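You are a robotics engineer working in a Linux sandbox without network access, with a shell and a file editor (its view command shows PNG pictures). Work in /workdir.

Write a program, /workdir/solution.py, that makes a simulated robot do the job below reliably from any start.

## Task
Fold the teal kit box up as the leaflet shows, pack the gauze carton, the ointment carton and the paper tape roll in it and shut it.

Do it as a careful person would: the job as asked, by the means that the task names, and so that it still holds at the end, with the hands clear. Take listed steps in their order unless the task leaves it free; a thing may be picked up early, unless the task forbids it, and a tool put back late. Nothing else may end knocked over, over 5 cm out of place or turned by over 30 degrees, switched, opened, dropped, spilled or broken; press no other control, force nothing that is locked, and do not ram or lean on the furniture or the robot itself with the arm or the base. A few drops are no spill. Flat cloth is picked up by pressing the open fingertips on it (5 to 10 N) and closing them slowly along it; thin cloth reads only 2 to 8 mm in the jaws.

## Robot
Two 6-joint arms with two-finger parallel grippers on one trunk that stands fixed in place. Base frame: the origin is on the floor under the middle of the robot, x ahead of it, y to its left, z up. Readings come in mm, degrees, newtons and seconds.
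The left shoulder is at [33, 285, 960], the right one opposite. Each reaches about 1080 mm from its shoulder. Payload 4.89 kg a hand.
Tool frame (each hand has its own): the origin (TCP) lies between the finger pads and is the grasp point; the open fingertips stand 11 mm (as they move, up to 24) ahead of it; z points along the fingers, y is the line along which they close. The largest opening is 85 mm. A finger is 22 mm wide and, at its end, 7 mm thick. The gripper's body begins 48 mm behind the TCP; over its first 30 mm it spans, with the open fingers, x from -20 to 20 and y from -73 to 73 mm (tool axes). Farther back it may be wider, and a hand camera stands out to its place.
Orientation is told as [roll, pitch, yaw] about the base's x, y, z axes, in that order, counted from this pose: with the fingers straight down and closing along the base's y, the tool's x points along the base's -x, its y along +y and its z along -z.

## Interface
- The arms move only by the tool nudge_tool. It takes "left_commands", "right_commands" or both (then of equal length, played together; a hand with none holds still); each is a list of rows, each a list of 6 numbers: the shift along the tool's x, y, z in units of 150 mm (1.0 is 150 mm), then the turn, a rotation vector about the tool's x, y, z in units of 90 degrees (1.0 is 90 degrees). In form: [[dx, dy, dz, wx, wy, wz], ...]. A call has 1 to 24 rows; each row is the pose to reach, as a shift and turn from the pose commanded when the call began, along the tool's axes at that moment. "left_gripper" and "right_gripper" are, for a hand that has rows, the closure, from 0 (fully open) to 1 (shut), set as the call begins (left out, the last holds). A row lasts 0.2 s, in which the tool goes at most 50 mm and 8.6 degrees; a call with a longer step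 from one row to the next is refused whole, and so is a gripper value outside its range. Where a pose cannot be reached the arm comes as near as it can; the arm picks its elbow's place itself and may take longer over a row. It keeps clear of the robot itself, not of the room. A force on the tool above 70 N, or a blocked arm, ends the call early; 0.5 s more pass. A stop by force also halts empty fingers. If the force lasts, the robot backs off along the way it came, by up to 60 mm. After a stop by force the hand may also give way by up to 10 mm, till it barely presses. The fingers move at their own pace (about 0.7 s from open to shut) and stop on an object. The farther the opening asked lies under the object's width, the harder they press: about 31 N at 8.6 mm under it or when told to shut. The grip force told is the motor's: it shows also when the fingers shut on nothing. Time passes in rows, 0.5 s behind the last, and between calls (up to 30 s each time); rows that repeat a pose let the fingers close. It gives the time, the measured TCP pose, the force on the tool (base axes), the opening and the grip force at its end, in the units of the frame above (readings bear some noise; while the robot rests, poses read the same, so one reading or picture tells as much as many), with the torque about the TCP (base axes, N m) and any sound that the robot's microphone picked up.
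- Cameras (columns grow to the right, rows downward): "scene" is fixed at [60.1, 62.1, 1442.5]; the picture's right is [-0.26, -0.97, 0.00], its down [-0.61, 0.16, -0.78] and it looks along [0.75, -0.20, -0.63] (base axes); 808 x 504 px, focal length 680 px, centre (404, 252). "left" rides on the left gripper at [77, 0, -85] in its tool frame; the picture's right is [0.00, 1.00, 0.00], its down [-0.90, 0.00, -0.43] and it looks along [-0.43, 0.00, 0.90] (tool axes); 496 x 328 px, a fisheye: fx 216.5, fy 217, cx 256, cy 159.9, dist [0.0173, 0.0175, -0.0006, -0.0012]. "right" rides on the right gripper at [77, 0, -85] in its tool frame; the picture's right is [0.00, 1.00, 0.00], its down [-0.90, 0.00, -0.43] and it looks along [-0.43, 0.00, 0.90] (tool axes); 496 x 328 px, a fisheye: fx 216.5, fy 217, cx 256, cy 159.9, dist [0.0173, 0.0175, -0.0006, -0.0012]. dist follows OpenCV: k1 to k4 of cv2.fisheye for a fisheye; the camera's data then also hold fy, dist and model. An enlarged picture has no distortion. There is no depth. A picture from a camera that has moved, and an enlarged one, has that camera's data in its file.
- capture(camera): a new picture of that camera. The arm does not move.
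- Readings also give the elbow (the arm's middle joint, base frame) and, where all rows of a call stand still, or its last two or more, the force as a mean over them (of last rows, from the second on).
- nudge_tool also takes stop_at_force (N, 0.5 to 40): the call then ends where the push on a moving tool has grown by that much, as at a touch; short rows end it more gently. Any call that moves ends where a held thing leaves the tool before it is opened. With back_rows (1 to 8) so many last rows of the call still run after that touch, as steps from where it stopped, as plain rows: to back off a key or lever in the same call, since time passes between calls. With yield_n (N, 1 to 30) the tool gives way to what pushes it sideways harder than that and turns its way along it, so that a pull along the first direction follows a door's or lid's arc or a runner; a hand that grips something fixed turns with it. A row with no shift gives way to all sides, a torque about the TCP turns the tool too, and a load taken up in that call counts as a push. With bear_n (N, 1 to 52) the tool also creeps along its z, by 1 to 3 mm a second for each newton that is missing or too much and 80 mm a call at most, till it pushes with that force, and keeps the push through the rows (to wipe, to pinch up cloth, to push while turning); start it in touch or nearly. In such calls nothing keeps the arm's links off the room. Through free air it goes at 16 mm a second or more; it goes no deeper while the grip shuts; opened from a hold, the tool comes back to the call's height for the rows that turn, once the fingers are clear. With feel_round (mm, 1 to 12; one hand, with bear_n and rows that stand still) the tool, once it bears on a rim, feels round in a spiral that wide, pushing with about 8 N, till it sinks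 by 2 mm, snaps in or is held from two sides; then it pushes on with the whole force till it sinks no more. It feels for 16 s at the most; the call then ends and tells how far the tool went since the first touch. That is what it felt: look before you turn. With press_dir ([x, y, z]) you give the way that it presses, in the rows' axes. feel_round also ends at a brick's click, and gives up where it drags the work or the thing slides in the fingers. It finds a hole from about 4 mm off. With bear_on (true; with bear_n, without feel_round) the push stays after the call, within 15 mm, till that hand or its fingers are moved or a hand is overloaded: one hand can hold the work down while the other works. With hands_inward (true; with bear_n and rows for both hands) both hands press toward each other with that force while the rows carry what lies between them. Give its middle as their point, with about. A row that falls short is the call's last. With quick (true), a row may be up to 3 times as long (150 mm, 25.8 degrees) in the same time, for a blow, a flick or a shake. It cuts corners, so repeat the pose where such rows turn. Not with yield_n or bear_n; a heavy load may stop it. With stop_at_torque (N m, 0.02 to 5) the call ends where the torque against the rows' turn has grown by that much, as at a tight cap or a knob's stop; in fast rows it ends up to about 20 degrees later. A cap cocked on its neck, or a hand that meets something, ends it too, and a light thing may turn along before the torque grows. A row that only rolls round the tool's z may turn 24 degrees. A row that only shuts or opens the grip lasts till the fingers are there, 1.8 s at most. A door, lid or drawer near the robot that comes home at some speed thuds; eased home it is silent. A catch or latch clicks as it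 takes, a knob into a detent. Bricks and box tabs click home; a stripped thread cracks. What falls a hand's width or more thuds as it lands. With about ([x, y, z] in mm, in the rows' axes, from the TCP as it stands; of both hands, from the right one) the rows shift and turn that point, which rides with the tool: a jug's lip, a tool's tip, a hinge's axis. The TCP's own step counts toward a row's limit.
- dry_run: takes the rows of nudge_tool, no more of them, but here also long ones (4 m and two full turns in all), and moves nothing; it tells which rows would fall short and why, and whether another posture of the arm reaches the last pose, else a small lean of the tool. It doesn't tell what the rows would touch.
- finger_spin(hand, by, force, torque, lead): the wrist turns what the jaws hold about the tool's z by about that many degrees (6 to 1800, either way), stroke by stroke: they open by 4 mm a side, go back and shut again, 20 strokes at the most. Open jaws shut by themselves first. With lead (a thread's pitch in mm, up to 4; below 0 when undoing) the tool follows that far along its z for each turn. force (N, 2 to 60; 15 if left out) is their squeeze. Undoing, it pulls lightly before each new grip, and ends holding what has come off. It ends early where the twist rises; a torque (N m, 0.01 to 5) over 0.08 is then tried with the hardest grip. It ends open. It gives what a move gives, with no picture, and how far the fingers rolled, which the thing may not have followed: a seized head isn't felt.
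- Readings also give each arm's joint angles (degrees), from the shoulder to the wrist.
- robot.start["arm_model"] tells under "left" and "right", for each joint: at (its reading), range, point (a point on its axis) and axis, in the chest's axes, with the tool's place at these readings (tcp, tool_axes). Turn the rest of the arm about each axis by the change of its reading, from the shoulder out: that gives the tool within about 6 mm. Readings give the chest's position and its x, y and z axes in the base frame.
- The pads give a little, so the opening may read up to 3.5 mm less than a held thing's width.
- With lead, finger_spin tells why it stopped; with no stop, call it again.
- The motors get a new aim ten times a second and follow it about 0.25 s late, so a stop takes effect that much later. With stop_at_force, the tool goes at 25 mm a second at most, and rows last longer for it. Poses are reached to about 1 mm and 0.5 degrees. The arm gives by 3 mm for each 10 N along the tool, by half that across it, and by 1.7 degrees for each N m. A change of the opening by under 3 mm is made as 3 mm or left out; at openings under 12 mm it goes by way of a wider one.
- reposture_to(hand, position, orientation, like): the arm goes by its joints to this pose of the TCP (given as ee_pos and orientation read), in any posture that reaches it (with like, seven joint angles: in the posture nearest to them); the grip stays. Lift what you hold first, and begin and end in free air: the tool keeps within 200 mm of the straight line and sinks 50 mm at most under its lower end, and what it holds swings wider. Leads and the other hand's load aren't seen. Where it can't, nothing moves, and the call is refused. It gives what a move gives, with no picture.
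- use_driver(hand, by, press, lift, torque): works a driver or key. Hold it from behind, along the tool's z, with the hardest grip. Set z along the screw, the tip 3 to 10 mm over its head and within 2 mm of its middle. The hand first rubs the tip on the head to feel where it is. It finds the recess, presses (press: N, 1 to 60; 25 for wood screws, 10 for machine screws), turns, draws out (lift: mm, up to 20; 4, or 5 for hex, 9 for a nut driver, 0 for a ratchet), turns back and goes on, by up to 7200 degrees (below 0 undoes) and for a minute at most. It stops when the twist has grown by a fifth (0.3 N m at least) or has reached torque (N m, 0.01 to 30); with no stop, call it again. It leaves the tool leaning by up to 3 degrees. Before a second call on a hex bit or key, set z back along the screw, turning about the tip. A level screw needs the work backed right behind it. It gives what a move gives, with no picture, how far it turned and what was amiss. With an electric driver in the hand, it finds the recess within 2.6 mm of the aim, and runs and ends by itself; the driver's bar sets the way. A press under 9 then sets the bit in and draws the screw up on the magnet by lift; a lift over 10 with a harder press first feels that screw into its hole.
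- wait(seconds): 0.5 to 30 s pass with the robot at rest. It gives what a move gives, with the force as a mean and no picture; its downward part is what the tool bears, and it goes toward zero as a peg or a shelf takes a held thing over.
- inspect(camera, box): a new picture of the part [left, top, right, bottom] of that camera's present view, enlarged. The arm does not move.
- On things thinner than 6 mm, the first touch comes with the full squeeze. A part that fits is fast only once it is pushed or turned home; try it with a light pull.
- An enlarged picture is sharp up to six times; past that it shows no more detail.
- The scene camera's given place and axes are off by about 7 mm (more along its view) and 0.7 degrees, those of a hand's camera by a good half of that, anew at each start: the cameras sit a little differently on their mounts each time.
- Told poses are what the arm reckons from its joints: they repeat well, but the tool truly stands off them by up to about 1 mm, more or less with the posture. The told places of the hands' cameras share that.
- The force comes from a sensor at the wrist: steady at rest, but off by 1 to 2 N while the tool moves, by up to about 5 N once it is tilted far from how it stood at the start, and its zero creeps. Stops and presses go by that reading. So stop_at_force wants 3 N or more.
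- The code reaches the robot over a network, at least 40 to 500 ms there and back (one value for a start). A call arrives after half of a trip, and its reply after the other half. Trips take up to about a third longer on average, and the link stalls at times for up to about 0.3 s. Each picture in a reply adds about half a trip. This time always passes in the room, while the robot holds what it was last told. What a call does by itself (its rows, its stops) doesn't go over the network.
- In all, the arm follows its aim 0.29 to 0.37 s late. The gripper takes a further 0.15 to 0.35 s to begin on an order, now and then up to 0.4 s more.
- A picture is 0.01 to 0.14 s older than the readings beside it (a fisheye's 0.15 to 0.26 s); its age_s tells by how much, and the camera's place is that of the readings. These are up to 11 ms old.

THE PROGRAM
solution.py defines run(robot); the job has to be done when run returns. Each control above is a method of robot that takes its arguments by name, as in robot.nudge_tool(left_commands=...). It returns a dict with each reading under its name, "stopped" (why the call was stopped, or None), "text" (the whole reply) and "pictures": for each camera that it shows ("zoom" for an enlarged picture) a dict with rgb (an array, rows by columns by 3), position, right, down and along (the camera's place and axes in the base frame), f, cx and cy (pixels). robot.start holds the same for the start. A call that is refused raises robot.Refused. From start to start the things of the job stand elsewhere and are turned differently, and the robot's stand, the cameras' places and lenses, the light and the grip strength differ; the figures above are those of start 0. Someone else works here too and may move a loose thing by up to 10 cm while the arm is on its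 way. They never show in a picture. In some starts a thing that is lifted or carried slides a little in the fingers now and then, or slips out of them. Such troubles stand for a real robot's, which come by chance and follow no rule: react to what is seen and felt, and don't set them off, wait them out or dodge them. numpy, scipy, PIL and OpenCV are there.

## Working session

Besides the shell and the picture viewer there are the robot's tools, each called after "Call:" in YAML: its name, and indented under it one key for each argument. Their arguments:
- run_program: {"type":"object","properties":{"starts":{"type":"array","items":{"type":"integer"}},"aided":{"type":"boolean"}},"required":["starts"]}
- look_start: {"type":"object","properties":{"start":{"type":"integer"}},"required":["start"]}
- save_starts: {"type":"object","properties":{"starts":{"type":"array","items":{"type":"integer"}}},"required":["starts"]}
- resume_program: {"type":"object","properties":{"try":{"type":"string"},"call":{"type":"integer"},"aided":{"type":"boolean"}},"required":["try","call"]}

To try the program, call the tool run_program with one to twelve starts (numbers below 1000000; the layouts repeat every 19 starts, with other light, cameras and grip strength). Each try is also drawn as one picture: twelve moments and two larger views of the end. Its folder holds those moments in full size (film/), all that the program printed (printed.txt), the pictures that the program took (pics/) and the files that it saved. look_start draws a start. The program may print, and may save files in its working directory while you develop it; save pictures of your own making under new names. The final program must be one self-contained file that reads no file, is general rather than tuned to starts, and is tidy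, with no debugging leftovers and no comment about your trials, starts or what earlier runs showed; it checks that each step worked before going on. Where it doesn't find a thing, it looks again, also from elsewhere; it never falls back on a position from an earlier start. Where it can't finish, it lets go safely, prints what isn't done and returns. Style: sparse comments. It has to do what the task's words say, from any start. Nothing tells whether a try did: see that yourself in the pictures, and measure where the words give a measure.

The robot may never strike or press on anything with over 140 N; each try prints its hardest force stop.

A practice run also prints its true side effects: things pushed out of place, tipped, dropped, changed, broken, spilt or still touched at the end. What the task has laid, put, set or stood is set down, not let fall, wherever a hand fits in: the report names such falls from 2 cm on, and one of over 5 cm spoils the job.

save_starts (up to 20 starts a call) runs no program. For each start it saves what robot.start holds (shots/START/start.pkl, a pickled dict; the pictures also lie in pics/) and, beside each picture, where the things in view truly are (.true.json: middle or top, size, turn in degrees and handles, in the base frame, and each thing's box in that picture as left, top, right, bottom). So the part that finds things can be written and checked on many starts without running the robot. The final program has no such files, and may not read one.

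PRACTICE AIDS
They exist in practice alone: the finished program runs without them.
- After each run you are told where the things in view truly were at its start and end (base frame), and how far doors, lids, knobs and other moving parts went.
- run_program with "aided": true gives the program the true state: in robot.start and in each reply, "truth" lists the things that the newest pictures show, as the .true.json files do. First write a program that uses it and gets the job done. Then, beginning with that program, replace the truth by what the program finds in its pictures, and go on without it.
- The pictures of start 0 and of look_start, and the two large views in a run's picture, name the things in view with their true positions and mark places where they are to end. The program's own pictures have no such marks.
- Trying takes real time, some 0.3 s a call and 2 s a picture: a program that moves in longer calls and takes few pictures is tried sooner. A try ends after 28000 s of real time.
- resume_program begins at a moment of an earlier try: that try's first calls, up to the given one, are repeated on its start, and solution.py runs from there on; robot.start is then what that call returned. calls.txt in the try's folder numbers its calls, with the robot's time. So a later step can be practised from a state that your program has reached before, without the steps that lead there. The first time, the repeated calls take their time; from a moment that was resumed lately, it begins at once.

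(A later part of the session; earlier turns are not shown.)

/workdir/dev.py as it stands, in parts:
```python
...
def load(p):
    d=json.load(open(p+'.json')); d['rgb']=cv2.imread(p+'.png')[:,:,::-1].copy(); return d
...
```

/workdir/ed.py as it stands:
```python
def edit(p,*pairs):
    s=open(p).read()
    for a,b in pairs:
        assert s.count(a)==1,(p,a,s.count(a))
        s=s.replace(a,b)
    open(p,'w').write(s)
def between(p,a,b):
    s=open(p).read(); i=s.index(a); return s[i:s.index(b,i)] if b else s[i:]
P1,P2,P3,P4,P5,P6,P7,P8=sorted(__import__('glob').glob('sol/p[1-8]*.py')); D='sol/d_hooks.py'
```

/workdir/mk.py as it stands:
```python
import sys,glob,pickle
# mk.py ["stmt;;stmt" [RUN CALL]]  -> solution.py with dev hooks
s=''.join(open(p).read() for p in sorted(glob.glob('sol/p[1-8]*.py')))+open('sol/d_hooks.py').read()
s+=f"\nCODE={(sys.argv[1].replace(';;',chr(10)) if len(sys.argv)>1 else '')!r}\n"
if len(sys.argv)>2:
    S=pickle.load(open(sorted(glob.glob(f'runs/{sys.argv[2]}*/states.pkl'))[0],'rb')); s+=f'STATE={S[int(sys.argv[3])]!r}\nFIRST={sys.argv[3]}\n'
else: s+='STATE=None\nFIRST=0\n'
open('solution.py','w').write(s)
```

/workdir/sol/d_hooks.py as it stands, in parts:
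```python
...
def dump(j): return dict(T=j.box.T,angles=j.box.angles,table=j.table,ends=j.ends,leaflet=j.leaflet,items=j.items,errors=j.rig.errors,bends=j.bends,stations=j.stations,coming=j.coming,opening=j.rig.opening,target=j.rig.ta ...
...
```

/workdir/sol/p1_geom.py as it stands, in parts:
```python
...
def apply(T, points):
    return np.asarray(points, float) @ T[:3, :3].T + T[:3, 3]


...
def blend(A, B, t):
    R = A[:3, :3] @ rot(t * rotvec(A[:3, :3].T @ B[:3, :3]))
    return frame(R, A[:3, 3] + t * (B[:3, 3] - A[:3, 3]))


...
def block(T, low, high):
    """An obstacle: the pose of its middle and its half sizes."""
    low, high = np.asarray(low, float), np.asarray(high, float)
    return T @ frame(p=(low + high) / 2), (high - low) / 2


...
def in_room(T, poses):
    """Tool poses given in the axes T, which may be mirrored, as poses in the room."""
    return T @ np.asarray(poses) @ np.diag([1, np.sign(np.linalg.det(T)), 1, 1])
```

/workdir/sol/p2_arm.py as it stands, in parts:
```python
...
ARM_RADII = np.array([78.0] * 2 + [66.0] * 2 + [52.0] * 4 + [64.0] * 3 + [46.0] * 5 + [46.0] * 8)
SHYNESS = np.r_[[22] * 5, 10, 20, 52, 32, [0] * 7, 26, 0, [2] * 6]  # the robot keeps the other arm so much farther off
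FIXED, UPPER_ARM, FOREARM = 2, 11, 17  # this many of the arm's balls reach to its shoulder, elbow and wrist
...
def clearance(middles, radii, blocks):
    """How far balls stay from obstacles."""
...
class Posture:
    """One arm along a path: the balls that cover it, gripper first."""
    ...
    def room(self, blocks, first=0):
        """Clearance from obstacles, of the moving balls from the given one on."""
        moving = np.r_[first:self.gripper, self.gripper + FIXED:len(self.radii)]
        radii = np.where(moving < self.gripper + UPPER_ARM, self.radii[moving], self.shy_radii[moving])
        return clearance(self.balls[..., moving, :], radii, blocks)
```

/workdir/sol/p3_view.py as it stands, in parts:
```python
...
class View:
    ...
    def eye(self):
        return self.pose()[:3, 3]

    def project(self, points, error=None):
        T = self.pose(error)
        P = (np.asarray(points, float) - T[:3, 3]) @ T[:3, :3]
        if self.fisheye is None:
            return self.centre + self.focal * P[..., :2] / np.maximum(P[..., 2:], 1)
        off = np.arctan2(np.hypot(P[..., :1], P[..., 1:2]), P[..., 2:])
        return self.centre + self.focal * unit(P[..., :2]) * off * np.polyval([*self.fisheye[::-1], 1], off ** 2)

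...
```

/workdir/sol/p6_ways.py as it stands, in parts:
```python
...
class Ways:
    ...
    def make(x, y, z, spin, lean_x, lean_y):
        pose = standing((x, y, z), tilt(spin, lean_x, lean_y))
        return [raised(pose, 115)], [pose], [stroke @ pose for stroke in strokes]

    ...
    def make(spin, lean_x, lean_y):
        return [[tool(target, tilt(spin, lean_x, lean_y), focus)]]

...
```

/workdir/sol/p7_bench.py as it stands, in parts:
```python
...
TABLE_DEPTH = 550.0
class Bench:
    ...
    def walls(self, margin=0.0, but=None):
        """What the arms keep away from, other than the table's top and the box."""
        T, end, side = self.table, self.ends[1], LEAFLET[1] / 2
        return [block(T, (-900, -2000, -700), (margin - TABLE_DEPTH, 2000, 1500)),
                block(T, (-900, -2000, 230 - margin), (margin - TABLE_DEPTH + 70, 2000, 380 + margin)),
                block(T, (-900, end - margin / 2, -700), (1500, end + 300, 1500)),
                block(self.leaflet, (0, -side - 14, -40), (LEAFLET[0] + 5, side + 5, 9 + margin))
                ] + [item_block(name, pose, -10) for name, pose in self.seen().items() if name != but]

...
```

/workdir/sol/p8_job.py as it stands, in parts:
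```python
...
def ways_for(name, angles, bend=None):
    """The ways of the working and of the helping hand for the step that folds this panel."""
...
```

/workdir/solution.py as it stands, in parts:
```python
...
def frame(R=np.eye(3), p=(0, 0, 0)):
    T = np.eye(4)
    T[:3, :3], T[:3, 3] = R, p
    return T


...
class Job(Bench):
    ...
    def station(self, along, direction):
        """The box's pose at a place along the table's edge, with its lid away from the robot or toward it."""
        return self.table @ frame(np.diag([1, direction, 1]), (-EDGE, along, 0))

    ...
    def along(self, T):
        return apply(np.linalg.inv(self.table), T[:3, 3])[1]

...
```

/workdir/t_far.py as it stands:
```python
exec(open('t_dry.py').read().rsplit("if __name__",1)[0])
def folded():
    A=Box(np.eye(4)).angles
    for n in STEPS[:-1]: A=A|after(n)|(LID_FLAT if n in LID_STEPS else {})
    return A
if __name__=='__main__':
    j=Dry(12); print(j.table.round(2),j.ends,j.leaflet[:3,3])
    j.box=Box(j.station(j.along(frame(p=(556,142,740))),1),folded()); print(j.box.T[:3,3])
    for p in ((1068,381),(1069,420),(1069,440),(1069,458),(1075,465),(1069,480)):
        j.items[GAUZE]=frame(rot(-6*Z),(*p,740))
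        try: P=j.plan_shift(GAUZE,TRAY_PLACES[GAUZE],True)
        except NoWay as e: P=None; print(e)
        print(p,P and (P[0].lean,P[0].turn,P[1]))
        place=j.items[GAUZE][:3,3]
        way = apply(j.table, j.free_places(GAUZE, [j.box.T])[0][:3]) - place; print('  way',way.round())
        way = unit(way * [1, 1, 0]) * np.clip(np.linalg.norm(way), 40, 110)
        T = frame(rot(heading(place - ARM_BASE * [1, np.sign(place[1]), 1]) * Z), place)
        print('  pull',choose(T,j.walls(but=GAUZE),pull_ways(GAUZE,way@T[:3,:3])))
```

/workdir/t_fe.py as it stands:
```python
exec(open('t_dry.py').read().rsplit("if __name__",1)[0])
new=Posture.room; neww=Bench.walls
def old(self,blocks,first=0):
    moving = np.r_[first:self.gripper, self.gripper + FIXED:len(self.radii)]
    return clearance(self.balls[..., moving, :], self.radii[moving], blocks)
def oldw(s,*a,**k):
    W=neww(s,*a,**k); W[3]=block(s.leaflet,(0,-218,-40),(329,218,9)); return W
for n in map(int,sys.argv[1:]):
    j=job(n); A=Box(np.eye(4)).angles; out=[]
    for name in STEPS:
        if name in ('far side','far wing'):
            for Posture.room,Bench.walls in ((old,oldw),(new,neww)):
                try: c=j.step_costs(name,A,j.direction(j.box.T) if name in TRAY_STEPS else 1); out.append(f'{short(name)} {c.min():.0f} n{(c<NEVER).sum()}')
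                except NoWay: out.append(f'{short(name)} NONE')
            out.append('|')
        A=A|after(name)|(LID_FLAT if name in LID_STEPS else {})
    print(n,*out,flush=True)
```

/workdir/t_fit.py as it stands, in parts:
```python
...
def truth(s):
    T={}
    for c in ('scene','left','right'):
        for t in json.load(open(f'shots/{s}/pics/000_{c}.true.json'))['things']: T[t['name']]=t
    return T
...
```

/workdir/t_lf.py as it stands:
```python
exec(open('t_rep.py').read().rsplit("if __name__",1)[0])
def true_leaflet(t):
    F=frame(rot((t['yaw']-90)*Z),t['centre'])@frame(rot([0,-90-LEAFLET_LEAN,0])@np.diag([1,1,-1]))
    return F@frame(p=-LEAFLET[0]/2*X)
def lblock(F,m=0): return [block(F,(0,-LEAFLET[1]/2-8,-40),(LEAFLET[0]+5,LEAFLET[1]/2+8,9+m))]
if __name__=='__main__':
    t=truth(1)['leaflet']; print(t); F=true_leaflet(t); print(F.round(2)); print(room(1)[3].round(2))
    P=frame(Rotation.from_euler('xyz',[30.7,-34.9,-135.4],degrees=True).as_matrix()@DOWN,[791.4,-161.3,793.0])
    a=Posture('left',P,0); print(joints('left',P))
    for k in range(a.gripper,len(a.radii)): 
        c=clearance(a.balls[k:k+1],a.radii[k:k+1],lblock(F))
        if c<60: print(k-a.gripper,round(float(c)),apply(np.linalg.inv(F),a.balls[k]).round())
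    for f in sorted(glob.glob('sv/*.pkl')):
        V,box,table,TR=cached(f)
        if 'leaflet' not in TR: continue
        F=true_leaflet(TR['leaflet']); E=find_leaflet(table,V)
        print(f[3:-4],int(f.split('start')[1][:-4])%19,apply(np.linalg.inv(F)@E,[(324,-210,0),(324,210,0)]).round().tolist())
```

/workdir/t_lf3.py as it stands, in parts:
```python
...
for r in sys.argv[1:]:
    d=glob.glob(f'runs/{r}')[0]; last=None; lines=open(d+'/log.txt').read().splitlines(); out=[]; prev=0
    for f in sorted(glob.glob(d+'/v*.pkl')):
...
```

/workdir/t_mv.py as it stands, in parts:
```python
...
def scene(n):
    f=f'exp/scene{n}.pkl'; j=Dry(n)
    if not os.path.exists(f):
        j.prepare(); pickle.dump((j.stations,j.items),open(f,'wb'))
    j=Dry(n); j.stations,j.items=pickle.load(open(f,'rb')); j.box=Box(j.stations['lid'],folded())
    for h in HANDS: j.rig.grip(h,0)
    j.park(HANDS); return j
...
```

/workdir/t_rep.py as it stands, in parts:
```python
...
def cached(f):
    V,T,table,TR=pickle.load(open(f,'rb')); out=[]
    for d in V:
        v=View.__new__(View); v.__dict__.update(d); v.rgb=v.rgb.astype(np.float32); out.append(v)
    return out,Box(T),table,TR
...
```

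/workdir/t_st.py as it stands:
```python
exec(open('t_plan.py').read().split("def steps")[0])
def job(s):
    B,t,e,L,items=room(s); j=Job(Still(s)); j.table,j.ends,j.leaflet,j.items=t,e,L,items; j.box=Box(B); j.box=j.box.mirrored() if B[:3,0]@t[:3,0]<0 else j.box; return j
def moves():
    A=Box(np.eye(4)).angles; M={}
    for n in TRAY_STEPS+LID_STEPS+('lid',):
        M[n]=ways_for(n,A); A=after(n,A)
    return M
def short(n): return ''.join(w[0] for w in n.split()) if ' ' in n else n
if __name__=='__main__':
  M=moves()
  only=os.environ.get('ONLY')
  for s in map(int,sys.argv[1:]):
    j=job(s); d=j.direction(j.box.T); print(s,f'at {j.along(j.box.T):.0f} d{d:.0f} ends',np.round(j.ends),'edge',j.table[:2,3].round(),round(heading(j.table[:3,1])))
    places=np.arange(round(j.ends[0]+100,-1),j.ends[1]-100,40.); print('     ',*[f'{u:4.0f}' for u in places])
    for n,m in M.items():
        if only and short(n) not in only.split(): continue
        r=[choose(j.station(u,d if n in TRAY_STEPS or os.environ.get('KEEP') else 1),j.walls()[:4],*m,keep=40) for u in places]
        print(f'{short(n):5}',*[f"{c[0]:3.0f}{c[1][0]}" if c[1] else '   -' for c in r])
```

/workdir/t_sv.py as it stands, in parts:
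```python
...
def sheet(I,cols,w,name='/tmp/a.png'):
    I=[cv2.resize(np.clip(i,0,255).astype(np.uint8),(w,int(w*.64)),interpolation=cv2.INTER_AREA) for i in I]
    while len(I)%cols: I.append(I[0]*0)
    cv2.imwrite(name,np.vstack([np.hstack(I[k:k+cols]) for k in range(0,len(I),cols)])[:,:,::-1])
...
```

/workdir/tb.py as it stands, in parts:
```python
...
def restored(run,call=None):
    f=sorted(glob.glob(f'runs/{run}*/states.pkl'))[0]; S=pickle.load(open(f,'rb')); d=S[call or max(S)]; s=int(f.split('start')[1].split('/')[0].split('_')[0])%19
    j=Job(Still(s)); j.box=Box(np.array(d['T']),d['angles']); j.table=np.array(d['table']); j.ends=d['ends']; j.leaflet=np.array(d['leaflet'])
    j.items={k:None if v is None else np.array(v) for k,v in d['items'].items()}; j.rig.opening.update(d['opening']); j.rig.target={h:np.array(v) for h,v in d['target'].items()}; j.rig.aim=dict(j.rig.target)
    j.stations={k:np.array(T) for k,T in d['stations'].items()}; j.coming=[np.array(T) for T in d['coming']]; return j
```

```bash
cd /workdir && export OMP_NUM_THREADS=1 && cat > t_lf4.py <<'EOF'
exec(open('t_lf.py').read().rsplit("if __name__",1)[0])
import re
def cases():
    f='exp/leafcases.pkl'
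    if os.path.exists(f): return pickle.load(open(f,'rb'))
    C=[]
    for d in sorted(glob.glob('runs/05[139]_start*')+glob.glob('runs/06[24]_start*')):
        if '059_start43' in d: continue
        S=pickle.load(open(d+'/states.pkl','rb')); txt=open(d+'/log.txt').read(); N=sorted(int(f.split('/v')[1][:-4]) for f in glob.glob(d+'/v*.pkl'))
        for m in re.finditer(r'#(\d+) fold (far side|far wing) (\d+)\n   plan (\w)(\[.*?\])',txt):
            n=int(m[1]); a,b=[pickle.load(open(f'{d}/v{k:03d}.pkl','rb')) for k in [k for k in N if k>n][:2]]
            if 'leaflet' not in a[3]: continue
            t=a[3]['leaflet']; moved=np.abs(np.subtract(b[3]['leaflet']['centre'],t['centre'])).sum()
            w=ways_for(m[2],S[n]['angles'],int(m[3]))[0]; st=w.make(*eval(m[5])); P=in_room(np.array(S[n]['T']),np.concatenate(st))
            P=np.array([blend(A,B,t) for A,B in zip(P,P[1:]) for t in (0,.5)])
            C.append((d[5:],m[2],moved,'left' if m[4]=='l' else 'right',P,true_leaflet(t),true_leaflet(b[3]['leaflet'])))
    pickle.dump(C,open(f,'wb')); return C
def sheet_block(F): return [block(F,(0,-210,-40),(324,210,2))]
if __name__=='__main__':
    rows=[]
    for r,name,moved,hand,P,F,F2 in cases():
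        a=Posture(hand,P,0); c=np.array([clearance(a.balls[:,k:k+1],a.radii[k:k+1],sheet_block(F)) for k in range(len(a.radii))])
        o=np.argsort(c.min(1))[:2]; i=c[o[0]].argmin()
        rows.append((c.min(),f"{r} {name[4]} moved {moved:.0f} "+' '.join(f'b{k-a.gripper}:{c[k].min():.0f}' for k in o)+f' at {i}/{len(P)} {apply(np.linalg.inv(F),a.balls[i,o[0]]).round()}'))
    for _,s in sorted(rows): print(s)
EOF
timeout 560 python t_lf4.py
```

```text
051_start30 w moved 12 b16:10 b-2:38 at 2/42 [ 177. -177.   58.]
062_start64 w moved 4 b16:11 b-2:35 at 2/42 [ 174. -220.   58.]
062_start62 w moved 10 b16:12 b-2:37 at 2/42 [ 178. -238.   53.]
051_start33 s moved 0 b-2:13 b23:70 at 2/40 [  27. -208.   39.]
064_start51 s moved 0 b-2:14 b23:70 at 2/40 [  27. -107.   40.]
053_start52 s moved 0 b-2:15 b23:71 at 2/40 [  28. -206.   41.]
053_start36 w moved 7 b16:15 b-2:33 at 2/42 [ 172. -164.   63.]
051_start32 w moved 6 b16:15 b-2:38 at 2/42 [ 174. -181.   63.]
064_start55 s moved 0 b-2:15 b16:54 at 2/40 [ 25. -65.  41.]
062_start62 s moved 0 b-2:16 b-3:74 at 2/40 [  28. -227.   38.]
051_start32 s moved 0 b-2:16 b23:72 at 2/40 [  26. -175.   42.]
064_start77 s moved 0 b-2:17 b16:50 at 2/40 [ 25. -70.  43.]
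064_start48 w moved 12 b16:18 b-2:26 at 2/42 [ 177. -243.   57.]
053_start40 s moved 0 b-2:18 b16:71 at 2/40 [ 26. -79.  44.]
053_start36 s moved 0 b-2:19 b23:76 at 2/40 [  23. -151.   45.]
064_start46 s moved 0 b-2:20 b23:75 at 2/40 [  23. -158.   46.]
064_start77 w moved 9 b16:23 b-2:30 at 2/42 [ 177. -265.   44.]
064_start48 s moved 0 b-1:24 b23:54 at 2/40 [  35. -220.   52.]
059_start58 w moved 3 b16:25 b-2:43 at 2/42 [ 172. -241.   66.]
053_start39 w moved 3 b16:26 b-2:42 at 2/42 [ 173. -242.   66.]
064_start60 w moved 0 b-2:27 b16:60 at 2/42 [  22. -142.   53.]
064_start49 w moved 0 b-2:27 b16:34 at 2/42 [ 21. -52.  53.]
064_start63 s moved 0 b-2:27 b-3:81 at 2/40 [  27. -244.   40.]
064_start51 w moved 0 b-2:27 b16:49 at 2/42 [ 21. -62.  53.]
053_start41 w moved 0 b-2:27 b16:59 at 2/42 [  22. -141.   53.]
064_start57 s moved 0 b-2:27 b-3:80 at 2/40 [  28. -246.   38.]
064_start55 w moved 0 b-2:28 b16:51 at 2/42 [ 18. -57.  54.]
062_start59 s moved 0 b-1:28 b21:47 at 2/40 [  32. -176.   57.]
064_start61 w moved 0 b-2:28 b16:57 at 2/42 [ 20. -77.  54.]
064_start57 w moved 0 b-2:28 b16:37 at 2/42 [ 19. -37.  54.]
051_start34 w moved 0 b-2:28 b23:84 at 2/42 [  19. -131.   54.]
062_start53 w moved 0 b-2:28 b23:84 at 2/42 [  20. -126.   54.]
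053_start39 s moved 0 b-2:28 b16:59 at 2/40 [ 35. -73.  54.]
059_start58 s moved 0 b-2:29 b16:56 at 2/40 [ 34. -70.  55.]
059_start42 w moved 0 b-2:29 b16:80 at 2/42 [ 19. -99.  55.]
051_start37 w moved 0 b-2:29 b23:85 at 2/42 [  19. -155.   55.]
064_start46 w moved 0 b-2:29 b16:48 at 2/42 [ 19. -63.  55.]
064_start50 w moved 0 b-2:30 b23:84 at 2/42 [  19. -188.   56.]
064_start56 w moved 0 b-2:30 b23:86 at 2/42 [  19. -152.   56.]
064_start56 s moved 0 b-2:30 b-3:90 at 2/40 [  34. -180.   56.]
053_start40 w moved 0 b-2:30 b16:61 at 2/42 [ 20. -69.  56.]
053_start35 s moved 0 b16:33 b17:52 at 2/40 [ 190. -282.   36.]
062_start54 s moved 0 b16:35 b17:53 at 2/40 [ 189. -283.   37.]
062_start66 w moved 0 b-2:38 b16:47 at 2/42 [ 30. -81.  64.]
053_start35 w moved 0 b-2:40 b16:50 at 2/42 [  11. -120.   66.]
062_start54 w moved 0 b-2:43 b16:53 at 2/42 [  10. -122.   69.]
059_start44 w moved 0 b-2:45 b16:49 at 2/42 [26. 75. 71.]
051_start25 w moved 0 b-2:46 b16:49 at 2/42 [26. 77. 72.]
062_start59 w moved 0 b-2:46 b16:56 at 2/42 [ 25. 156.  72.]
053_start52 w moved 0 b-2:46 b16:50 at 2/42 [26. 87. 72.]
064_start60 s moved 0 b-6:47 b-10:49 at 2/40 [  21. -107.   60.]
053_start41 s moved 0 b-6:47 b-10:49 at 2/40 [  21. -129.   60.]
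062_start66 s moved 0 b16:48 b-6:61 at 2/40 [ 185. -295.   40.]
051_start33 w moved 0 b-2:48 b16:52 at 2/42 [ 23. 119.  74.]
064_start63 w moved 0 b-2:51 b16:55 at 2/42 [21. 82. 77.]
064_start49 s moved 0 b-6:54 b-10:54 at 2/40 [   5. -140.   67.]
051_start30 s moved 0 b-6:54 b-10:54 at 2/40 [   4. -161.   67.]
062_start53 s moved 0 b-10:56 b-6:56 at 2/40 [  11. -133.   69.]
051_start34 s moved 0 b-10:56 b-6:57 at 2/40 [  11. -135.   69.]
064_start61 s moved 0 b-6:62 b-10:64 at 2/40 [  9. -97.  75.]
059_start47 s moved 0 b-6:62 b-10:63 at 2/40 [  10. -117.   75.]
064_start50 s moved 0 b-6:62 b-10:64 at 2/40 [  10. -189.   75.]
059_start44 s moved 0 b-2:63 b22:117 at 2/38 [  17. -158.   89.]
051_start25 s moved 0 b-2:63 b21:117 at 2/38 [  16. -154.   89.]
062_start64 s moved 0 b-6:63 b-10:64 at 2/40 [  9. -91.  76.]
059_start45 s moved 0 b-6:64 b-10:64 at 2/40 [  9. -89.  77.]
059_start42 s moved 0 b-6:64 b-10:66 at 2/40 [   8. -100.   77.]
051_start25 s moved 0 b-6:65 b-10:66 at 2/40 [   8. -148.   78.]
059_start44 s moved 0 b-6:65 b-10:66 at 2/40 [   8. -151.   78.]
051_start37 s moved 0 b-6:66 b-10:67 at 2/40 [   7. -155.   79.]
```

```bash
cd /workdir && export OMP_NUM_THREADS=1 && cat > t_lf5.py <<'EOF'
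exec(open('t_lf4.py').read().rsplit("if __name__",1)[0])
rows=[]
for r,name,moved,hand,P,F,F2 in cases():
    j=restored(r); a=Posture(hand,P,0); W=j.walls()[:3]; k=a.gripper+16
    c=np.array([clearance(a.balls[:,k:k+1],a.radii[k:k+1],[w]) for w in W]); w,i=np.unravel_index(c.argmin(),c.shape)
    rows.append((c.min(),f"{r} {int(r.split('start')[1])%19} {name[4]} {c.min(1).round()} {apply(np.linalg.inv(j.table),a.balls[i,k]).round()}"))
for _,s in sorted(rows)[:16]: print(s)
print([ (k,v['centre'],v['size'],v['yaw']) for k,v in truth(18).items() if 'teal' not in k]); print(room(18)[1].round(2))
EOF
python t_lf5.py
```

```text
051_start25 6 w [ 72.   2. 357.] [-432.   99.  361.]
059_start44 6 w [ 73.   3. 365.] [-431.  100.  361.]
053_start52 14 w [ 73.   3. 365.] [-431.  137.  361.]
064_start77 1 s [ 75.   5. 500.] [-429. -219.  258.]
051_start37 18 w [ 75.   5. 500.] [-429. -388.  252.]
064_start56 18 w [ 75.   5. 500.] [-429. -387.  252.]
051_start33 14 w [ 77.   7. 342.] [-427.  170.  361.]
064_start55 17 s [ 77.   7. 500.] [-427. -360.  258.]
064_start51 13 s [ 77.   7. 500.] [-427. -347.  262.]
064_start63 6 w [ 77.   7. 354.] [-427.  105.  361.]
064_start50 12 w [ 78.   8. 500.] [-426. -399.  252.]
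062_start54 16 s [ 78.   8. 500.] [-426. -282.  262.]
053_start35 16 s [ 78.   8. 500.] [-426. -282.  262.]
062_start59 2 w [ 79.   9. 353.] [-425.   99.  362.]
062_start66 9 s [ 79.   9. 500.] [-425. -304.  262.]
062_start62 5 s [ 79.   9. 500.] [-425. -372.  262.]
[('gauze carton', [941.0, 173.0, 751.0], [58.0, 55.0, 22.0], 136.0), ('ointment carton', [986.0, 287.0, 750.0], [92.0, 28.0, 21.0], -116.0), ('paper tape roll', [323.0, 236.0, 749.0], [44.0, 44.0, 19.0], 96.0), ('leaflet', [665.0, 534.0, 873.0], [420.0, 193.0, 265.0], -3.0)]
[[  0.    1.    0.  669.7]
 [ -1.    0.    0.   93.9]
 [  0.    0.    1.  740. ]
 [  0.    0.    0.    1. ]]
```

View /workdir/shots/18/pics/000_scene.png

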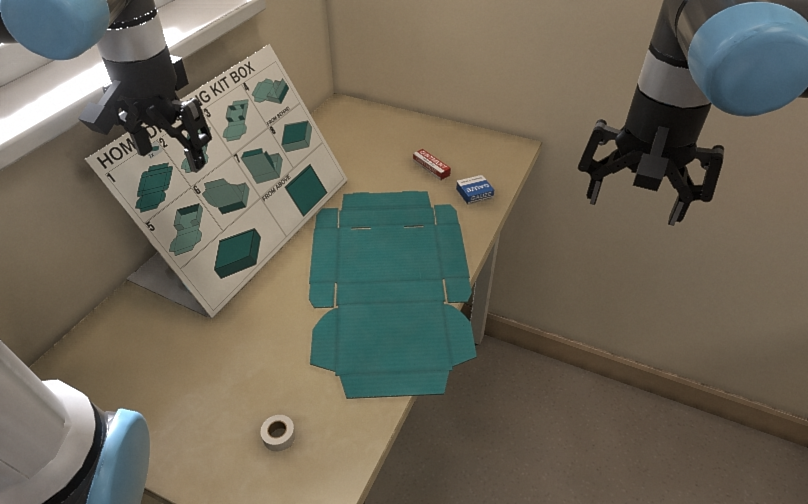

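```bash
cd /workdir && export OMP_NUM_THREADS=1 && cat > t_sill.py <<'EOF'
exec(open('t_lf.py').read().rsplit("if __name__",1)[0])
I=[]
for r in ('064_start56','064_start50','074_start119','064_start60'):
    V,box,table,TR=cached(f'sv/{r}.pkl'); v=[v for v in V if v.camera=='scene'][1]; print(r,apply(np.linalg.inv(table),v.eye()).round())
    im=cv2.resize(v.rgb,None,fx=2,fy=2)
    for (x,z),c in (((-480,230),(255,0,0)),((-480,380),(255,0,0)),((-520,300),(0,200,0)),((-520,340),(0,0,255)),((-550,0),(255,255,0))):
        cv2.polylines(im,[(2*v.project(apply(table,[(x,y,z) for y in range(-200,500,50)]))).astype(np.int32)],False,c,2)
    I.append(im[:640,:1000])
sheet(I,2,800)
EOF
python t_sill.py
```

```text
064_start56 [156. 406. 888.]
064_start50 [ 208. -786. 1041.]
074_start119 [ 229. -462.  821.]
064_start60 [ 276. -456.  953.]
```

View /tmp/a.png

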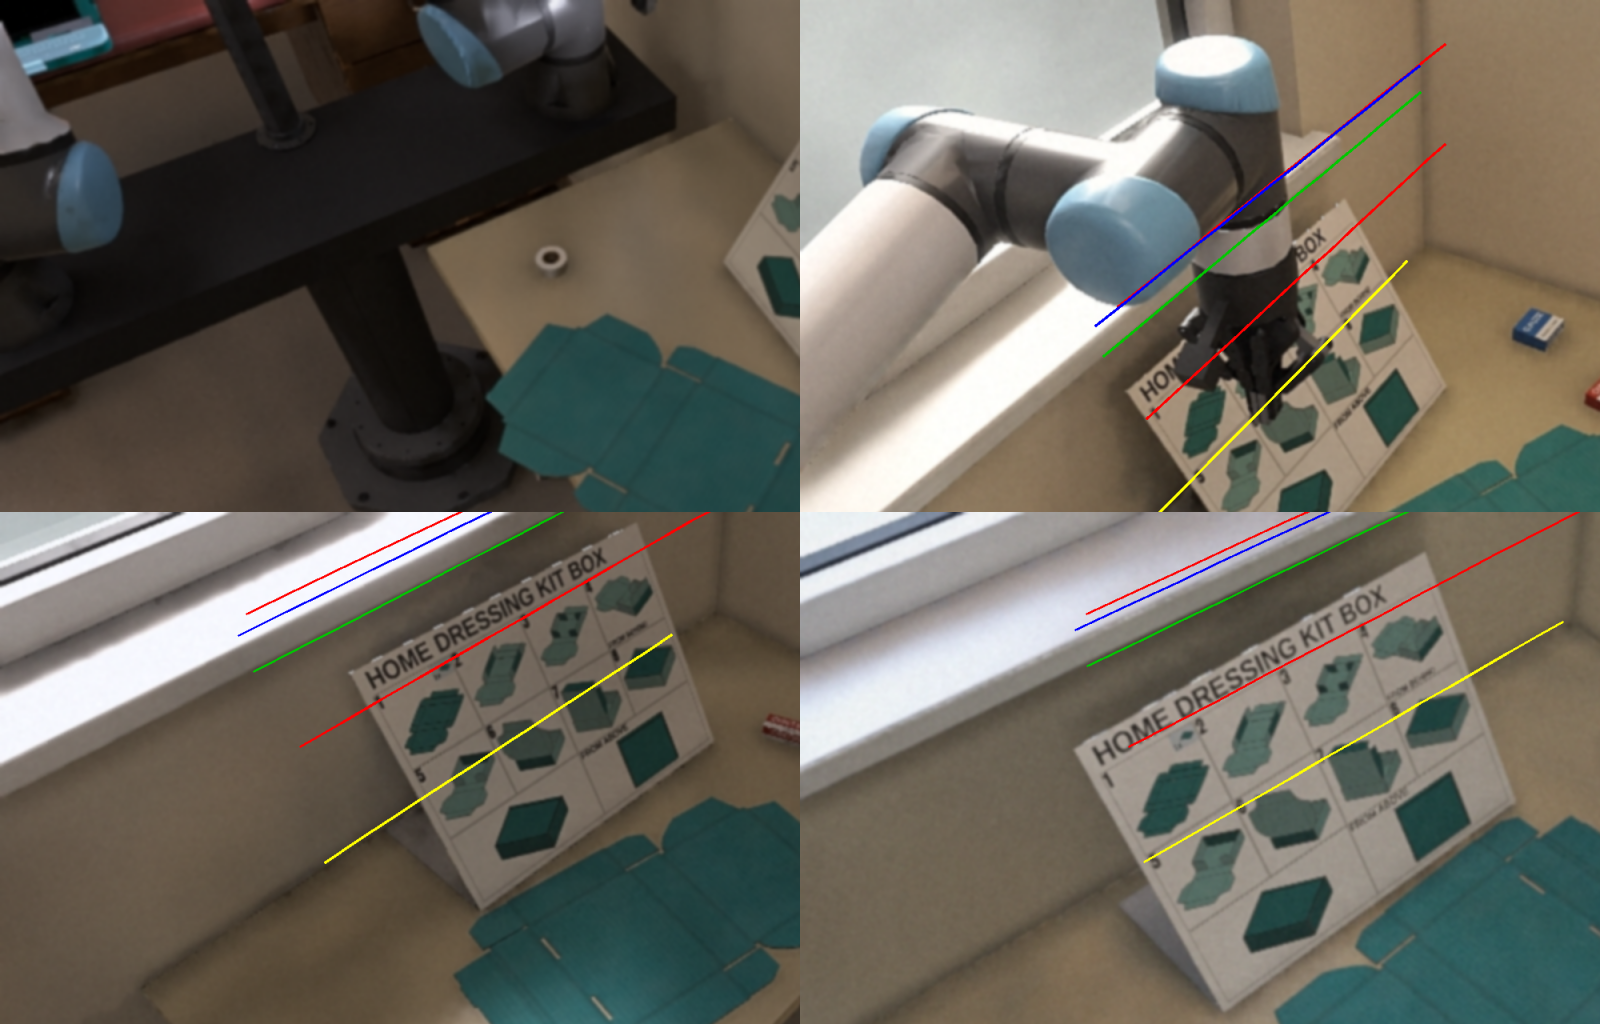

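```bash
cd /workdir && export OMP_NUM_THREADS=1 && cat > /tmp/e3.py <<'EOF'
from ed import *
edit(P2,("  # the robot keeps the other arm so much farther off","  # margins against the room and the other arm"),
        ("        radii = np.where(moving < self.gripper + UPPER_ARM, self.radii[moving], self.shy_radii[moving])\n        return clearance(self.balls[..., moving, :], radii, blocks)",
         "        return clearance(self.balls[..., moving, :], self.shy_radii[moving], blocks)"))
edit(P7,("(-900, -2000, 230 - margin), (margin - TABLE_DEPTH + 70, 2000, 380 + margin)","(-900, -2000, 270 - margin), (margin - TABLE_DEPTH + 44, 2000, 365 + margin)"))
EOF
PYTHONPATH=. python /tmp/e3.py && timeout 570 python t_fe.py 18 $(seq 0 17)
```

```text
18 fs 13 n17 fs 19 n8 | fw 10 n13 fw 17 n5 |
0 fs 7 n21 fs 7 n19 | fw 8 n12 fw 8 n12 |
1 fs 10 n16 fs 9 n13 | fw 10 n14 fw 10 n10 |
2 fs 11 n23 fs 11 n19 | fw 10 n14 fw 10 n13 |
3 fs 8 n12 fs 11 n11 | fw 11 n8 fw 13 n7 |
4 fs 9 n20 fs 9 n18 | fw 10 n13 fw 10 n9 |
5 fs 9 n20 fs 9 n18 | fw 10 n14 fw 10 n9 |
6 fs 10 n20 fs 11 n16 | fw 10 n10 fw 11 n11 |
7 fs 10 n20 fs 9 n17 | fw 10 n14 fw 10 n8 |
8 fs 8 n21 fs 7 n18 | fw 8 n14 fw 8 n9 |
9 fs 8 n18 fs 9 n16 | fw 9 n9 fw 11 n7 |
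10 fs 8 n22 fs 9 n19 | fw 9 n13 fw 11 n11 |
11 fs 8 n20 fs 8 n18 | fw 9 n14 fw 9 n9 |
12 fs 11 n23 fs 16 n14 | fw 9 n13 fw 14 n6 |
13 fs 8 n22 fs 8 n18 | fw 8 n13 fw 8 n9 |
14 fs 11 n21 fs 12 n17 | fw 10 n12 fw 10 n12 |
15 fs 9 n22 fs 9 n20 | fw 10 n13 fw 10 n13 |
16 fs 8 n18 fs 8 n17 | fw 8 n9 fw 9 n8 |
17 fs 8 n22 fs 8 n17 | fw 8 n13 fw 8 n9 |
```

```bash
cd /workdir && export OMP_NUM_THREADS=1 && timeout 560 python t_dry.py 18 12 3 | cut -c1-300
```

```text
18 calls 311 rows 3507 cpu 85 [-136, -136, -136, -136, -136, -312, -114] prep:views8 moved p{'wall': -1}; fw:{'wall': 6}
12 calls 276 rows 3093 cpu 133 [-135, -135, -135, -135, -135, -333, -333] prep:views7; fw:{'wall': 8}
3 calls 298 rows 3424 cpu 83 [-99, -99, -99, -99, -99, -297, -297] prep:views8; fw:{'leaf': 5, 'wall': 4}
```

```bash
cd /workdir && export OMP_NUM_THREADS=1 && mkdir -p exp/s126 && cat > /tmp/st.py <<'EOF'
exec(open('t_mv.py').read().rsplit("if __name__",1)[0])
j=scene(12); T=j.station(j.along(frame(p=(556,142,740))),1); A=folded()|{'back':6,'flap':63,'top':85,'inner':94}
def plain(v): return {k:plain(x) for k,x in v.items()} if isinstance(v,dict) else np.round(v,5).tolist() if v is not None else None
d=dict(T=T,angles=A,table=j.table,ends=j.ends,leaflet=j.leaflet,items=j.items,errors={k:np.zeros(6) for k in j.rig.errors},bends=j.bends,stations={'lid':T},coming=[T],opening={})
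pickle.dump({427:plain(d)},open('exp/s126/states.pkl','wb'))
EOF
python /tmp/st.py && python mk.py "V=j.better_pictures(apply(j.box.T,40*Y));;j.box=fit_box(j.box,V,reaches=(20,12,8,5,3,2),cameras=j.rig.errors)[0];;j.stale=True;;for n in SIZES: j.put_in(n);;j.close();;j.let_go()" ../exp/s126 427 && tail -c 200 solution.py
```

```text
 [0.0, 0.0, 1.0, 740.0], [0.0, 0.0, 0.0, 1.0]]}, 'coming': [[[-0.00204, 1.0, 0.0, 555.9975], [-1.0, -0.00204, 0.0, 140.77241], [0.0, 0.0, 1.0, 740.0], [0.0, 0.0, 0.0, 1.0]]], 'opening': {}}
FIRST=427
```

Call:
resume_program:
  try: "084_start126"
  call: 427
  aided: true

```text
start 126: the program ran to its end; ended at 1476 s after 250 calls; force stops 0; side effects: none; picture: runs/088_start126/film.png
truly, at the start (base frame, mm): teal kit box middle [641.0, 252.0, 741.0], turned -114.0 degrees; gauze carton middle [1068.0, 381.0, 751.0], turned -3.0 degrees; teal kit box inside top [643.0, 252.0, 743.0], turned -114.0 degrees; ointment carton middle [1007.0, 240.0, 750.0], turned -10.0 degrees; paper tape roll middle [393.0, 419.0, 749.0], turned -30.0 degrees; leaflet middle [690.0, 539.0, 873.0], turned 0.0 degrees; teal kit box right side middle [594.0, 147.0, 741.0], turned to 0.0 degrees (shut 90.0, open 0.0); teal kit box right back ear middle [683.0, 107.0, 741.0], turned to 0.0 degrees (shut 90.0, open 0.0); teal kit box left front ear middle [597.0, 398.0, 741.0], turned to -0.0 degrees (shut 90.0, open 0.0); teal kit box right front ear middle [503.0, 187.0, 741.0], turned to -0.0 degrees (shut 90.0, open 0.0); teal kit box inner wall middle [502.0, 314.0, 741.0], turned to -0.0 degrees (shut 90.0, open 0.0); teal kit box wall top middle [526.0, 303.0, 741.0], turned to -0.0 degrees (shut 90.0, open 0.0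); teal kit box front wall middle [551.0, 292.0, 741.0], turned to -0.0 degrees (shut 90.0, open 0.0); teal kit box right lid wing middle [776.0, 77.0, 741.0], turned to 0.0 degrees (shut 90.0, open 0.0); teal kit box left side middle [688.0, 358.0, 741.0], turned to 0.0 degrees (shut 90.0, open 0.0); teal kit box back wall middle [731.0, 212.0, 741.0], turned to -0.0 degrees (shut 90.0, open 0.0)
truly, at the end (base frame, mm): teal kit box middle [558.0, 219.0, 741.0], turned -97.0 degrees; gauze carton middle [540.0, 250.0, 754.0], turned -95.0 degrees; teal kit box inside top [560.0, 219.0, 743.0], turned -97.0 degrees; ointment carton middle [604.0, 223.0, 753.0], turned 84.0 degrees; teal kit box wall top middle [488.0, 227.0, 790.0], turned to 84.8 degrees (shut 90.0, open 0.0); teal kit box lid flap middle [496.0, 226.0, 772.0], turned to 87.7 degrees (shut 90.0, open 0.0); teal kit box front wall middle [485.0, 227.0, 766.0], turned to 89.4 degrees (shut 90.0, open 0.0); teal kit box inner wall middle [492.0, 227.0, 767.0], turned to 94.4 degrees (shut 90.0, open 0.0); teal kit box lid middle [566.0, 218.0, 790.0], turned to 91.8 degrees (shut 90.0, open 0.0); teal kit box left lid wing middle [572.0, 303.0, 772.0], turned to 97.0 degrees (shut 90.0, open 0.0); teal kit box left side middle [569.0, 310.0, 766.0], turned to 89.3 degrees (shut 90.0, open 0.0); teal kit box right front ear middle [481.0, 165.0, 765.0], turned to 89.6 degrees (shut 90.0, open 0.0)
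truly, parts that move: teal kit box right side turns from 90 (shut) to 0 (open) degrees: 0 at the start, 0 to 90.5 on the way, 90.5 at the end; teal kit box right back ear turns from 90 (shut) to 0 (open) degrees: 0 at the start, 0 to 92 on the way, 90.7 at the end; teal kit box left front ear turns from 90 (shut) to 0 (open) degrees: -0 at the start, -0 to -0 on the way, -0 at the end; teal kit box right front ear turns from 90 (shut) to 0 (open) degrees: -0 at the start, -0 to 90 on the way, 89.6 at the end; teal kit box inner wall turns from 90 (shut) to 0 (open) degrees: -0 at the start, -0 to 94.5 on the way, 94.4 at the end; teal kit box wall top turns from 90 (shut) to 0 (open) degrees: -0 at the start, -0 to 84.8 on the way, 84.8 at the end; teal kit box front wall turns from 90 (shut) to 0 (open) degrees: -0 at the start, -0 to 90.5 on the way, 89.4 at the end; teal kit box right lid wing turns from 90 (shut) to 0 (open) degrees: 0 at the start, 0 to 96.7 on the way, 96.6 at the end
The gauze carton has to be taken anew: the fingers hold something too wide.
The gauze carton has to be taken anew: the fingers hold something too wide.
The gauze carton has to be taken anew: the fingers hold something too wide.
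The gauze carton has to be taken anew: the fingers hold something too wide.
```

```bash
cd /workdir && cp solution.py exp/dev088.py; cp final_084.py solution.py; grep -v " see " runs/088_start126/log.txt | cut -c1-150 | head -70
```

```text
   SHORT 455 left 4 0 q [ -9.3 -22.2   0.  104.6  82.7  90.3   0.8] want [-10. -22. 104.  82.  90.   0.]
 456 gauze box -315,513,0,85 t0 err [-0.  1.] 1 z751 t0
#456 shift_item gauze carton
#456 draw_near gauze carton
 466 gauze box -257,445,0,86 t0 err [0.4 0.3] 1 z751 t0
   plan l turn 90 lean -30 [0, 0, 0, -12] [-30, -20, 3, 0]
 472 gauze box -258,445,0,84 t0 err [0.9 1.3] -1 z751 t0
 488 gauze box -258,444,0,81 t0 err [-1.3  0.3] 1 z751 t0
   plan l turn 90 lean -30 [0, 0, 0, 168] [-30, -20, 3, 0]
 493 gauze box -259,447,0,79 t0 err [1.7 1.3] -1 z751 t0
 509 gauze box -258,445,0,76 t0 err [-1.5  0.2] 0 z751 t0
   plan l turn 90 lean -15 [0, 0, 0, -12] [-30, -20, 3, 0]
 514 gauze box -258,447,0,75 t0 err [1.  0.7] -1 z751 t0
 530 gauze box -257,445,0,74 t0 err [-0.9  0.8] -0 z751 t0
   plan l turn 90 lean -15 [0, 0, 0, -12] [-30, -20, 3, 0]
 535 gauze box -257,448,0,73 t0 err [1.6 0.8] -1 z751 t0
   SHORT 550 left 4 0 q [-10.2 -22.6   0.  105.   82.7  89.9  -0.1] want [-10. -22. 104.  82.  90.   0.]
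 551 gauze box -257,446,0,71 t0 err [-1.2  1.1] -1 z751 t0
   plan l turn 90 lean -30 [0, 0, 0, 0] [-30, -20, 3, 0]
 556 gauze box -257,448,0,70 t0 err [1.3 1.1] -2 z751 t0
   holds 563 54.5 57.4 12.9
   holds 568 54.5 57.4 12.4
 578 gauze box -29,-23,3,1 t0 err [-2.  -0.5] 0 z754 t0
#578 shift_item ointment carton
   plan l turn 0 lean -15 [0, 0, 0, 0] [-8, 44, 3, 180]
 583 ointm box -104,451,0,81 t0 err [ 0.  -0.5] 0 z750 t0
   holds 590 24.5 27.6 13.9
   holds 595 24.5 27.6 14.1
 605 ointm box -8,45,3,-1 t0 err [0.8 0.1] -1 z753 t0
#605 shift_item paper tape roll
   plan r turn 0 lean -15 [0, 0, 0, 80] [32, -18, 3, 210]
 612 paper box -270,-166,0,61 t0 err [ 1. -1.] 0 z749 t0
   holds 619 40.5 43.1 20.2
   holds 624 40.5 43.1 20.4
 634 paper box 31,-18,3,30 t0 err [ 0.4 -0.3] -10 z752 t0
 637 gauze box -27,-23,3,3 t0 err [-0.3 -1.7] 2 z754 t0
 640 ointm box -7,43,3,-1 t0 err [ 0.2 -0.1] -1 z753 t0
 643 paper box 31,-18,3,30 t0 err [ 0.4 -0.3] -10 z752 t0
#643 shut
   plan r[180,60,0] l[0,90,0]
#664 push_in
   plan l[0,15]
#676 let_go
# 677 end {'front': 89, 'top': 85, 'inner': 94, 'back': 87, 'lid': 92, 'flap': 88, 'ns': 90, 'nfe': 90, 'nbe': 91, 'nw': 97, 'fs': 89, 'fbe': 90, 'fw'
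```

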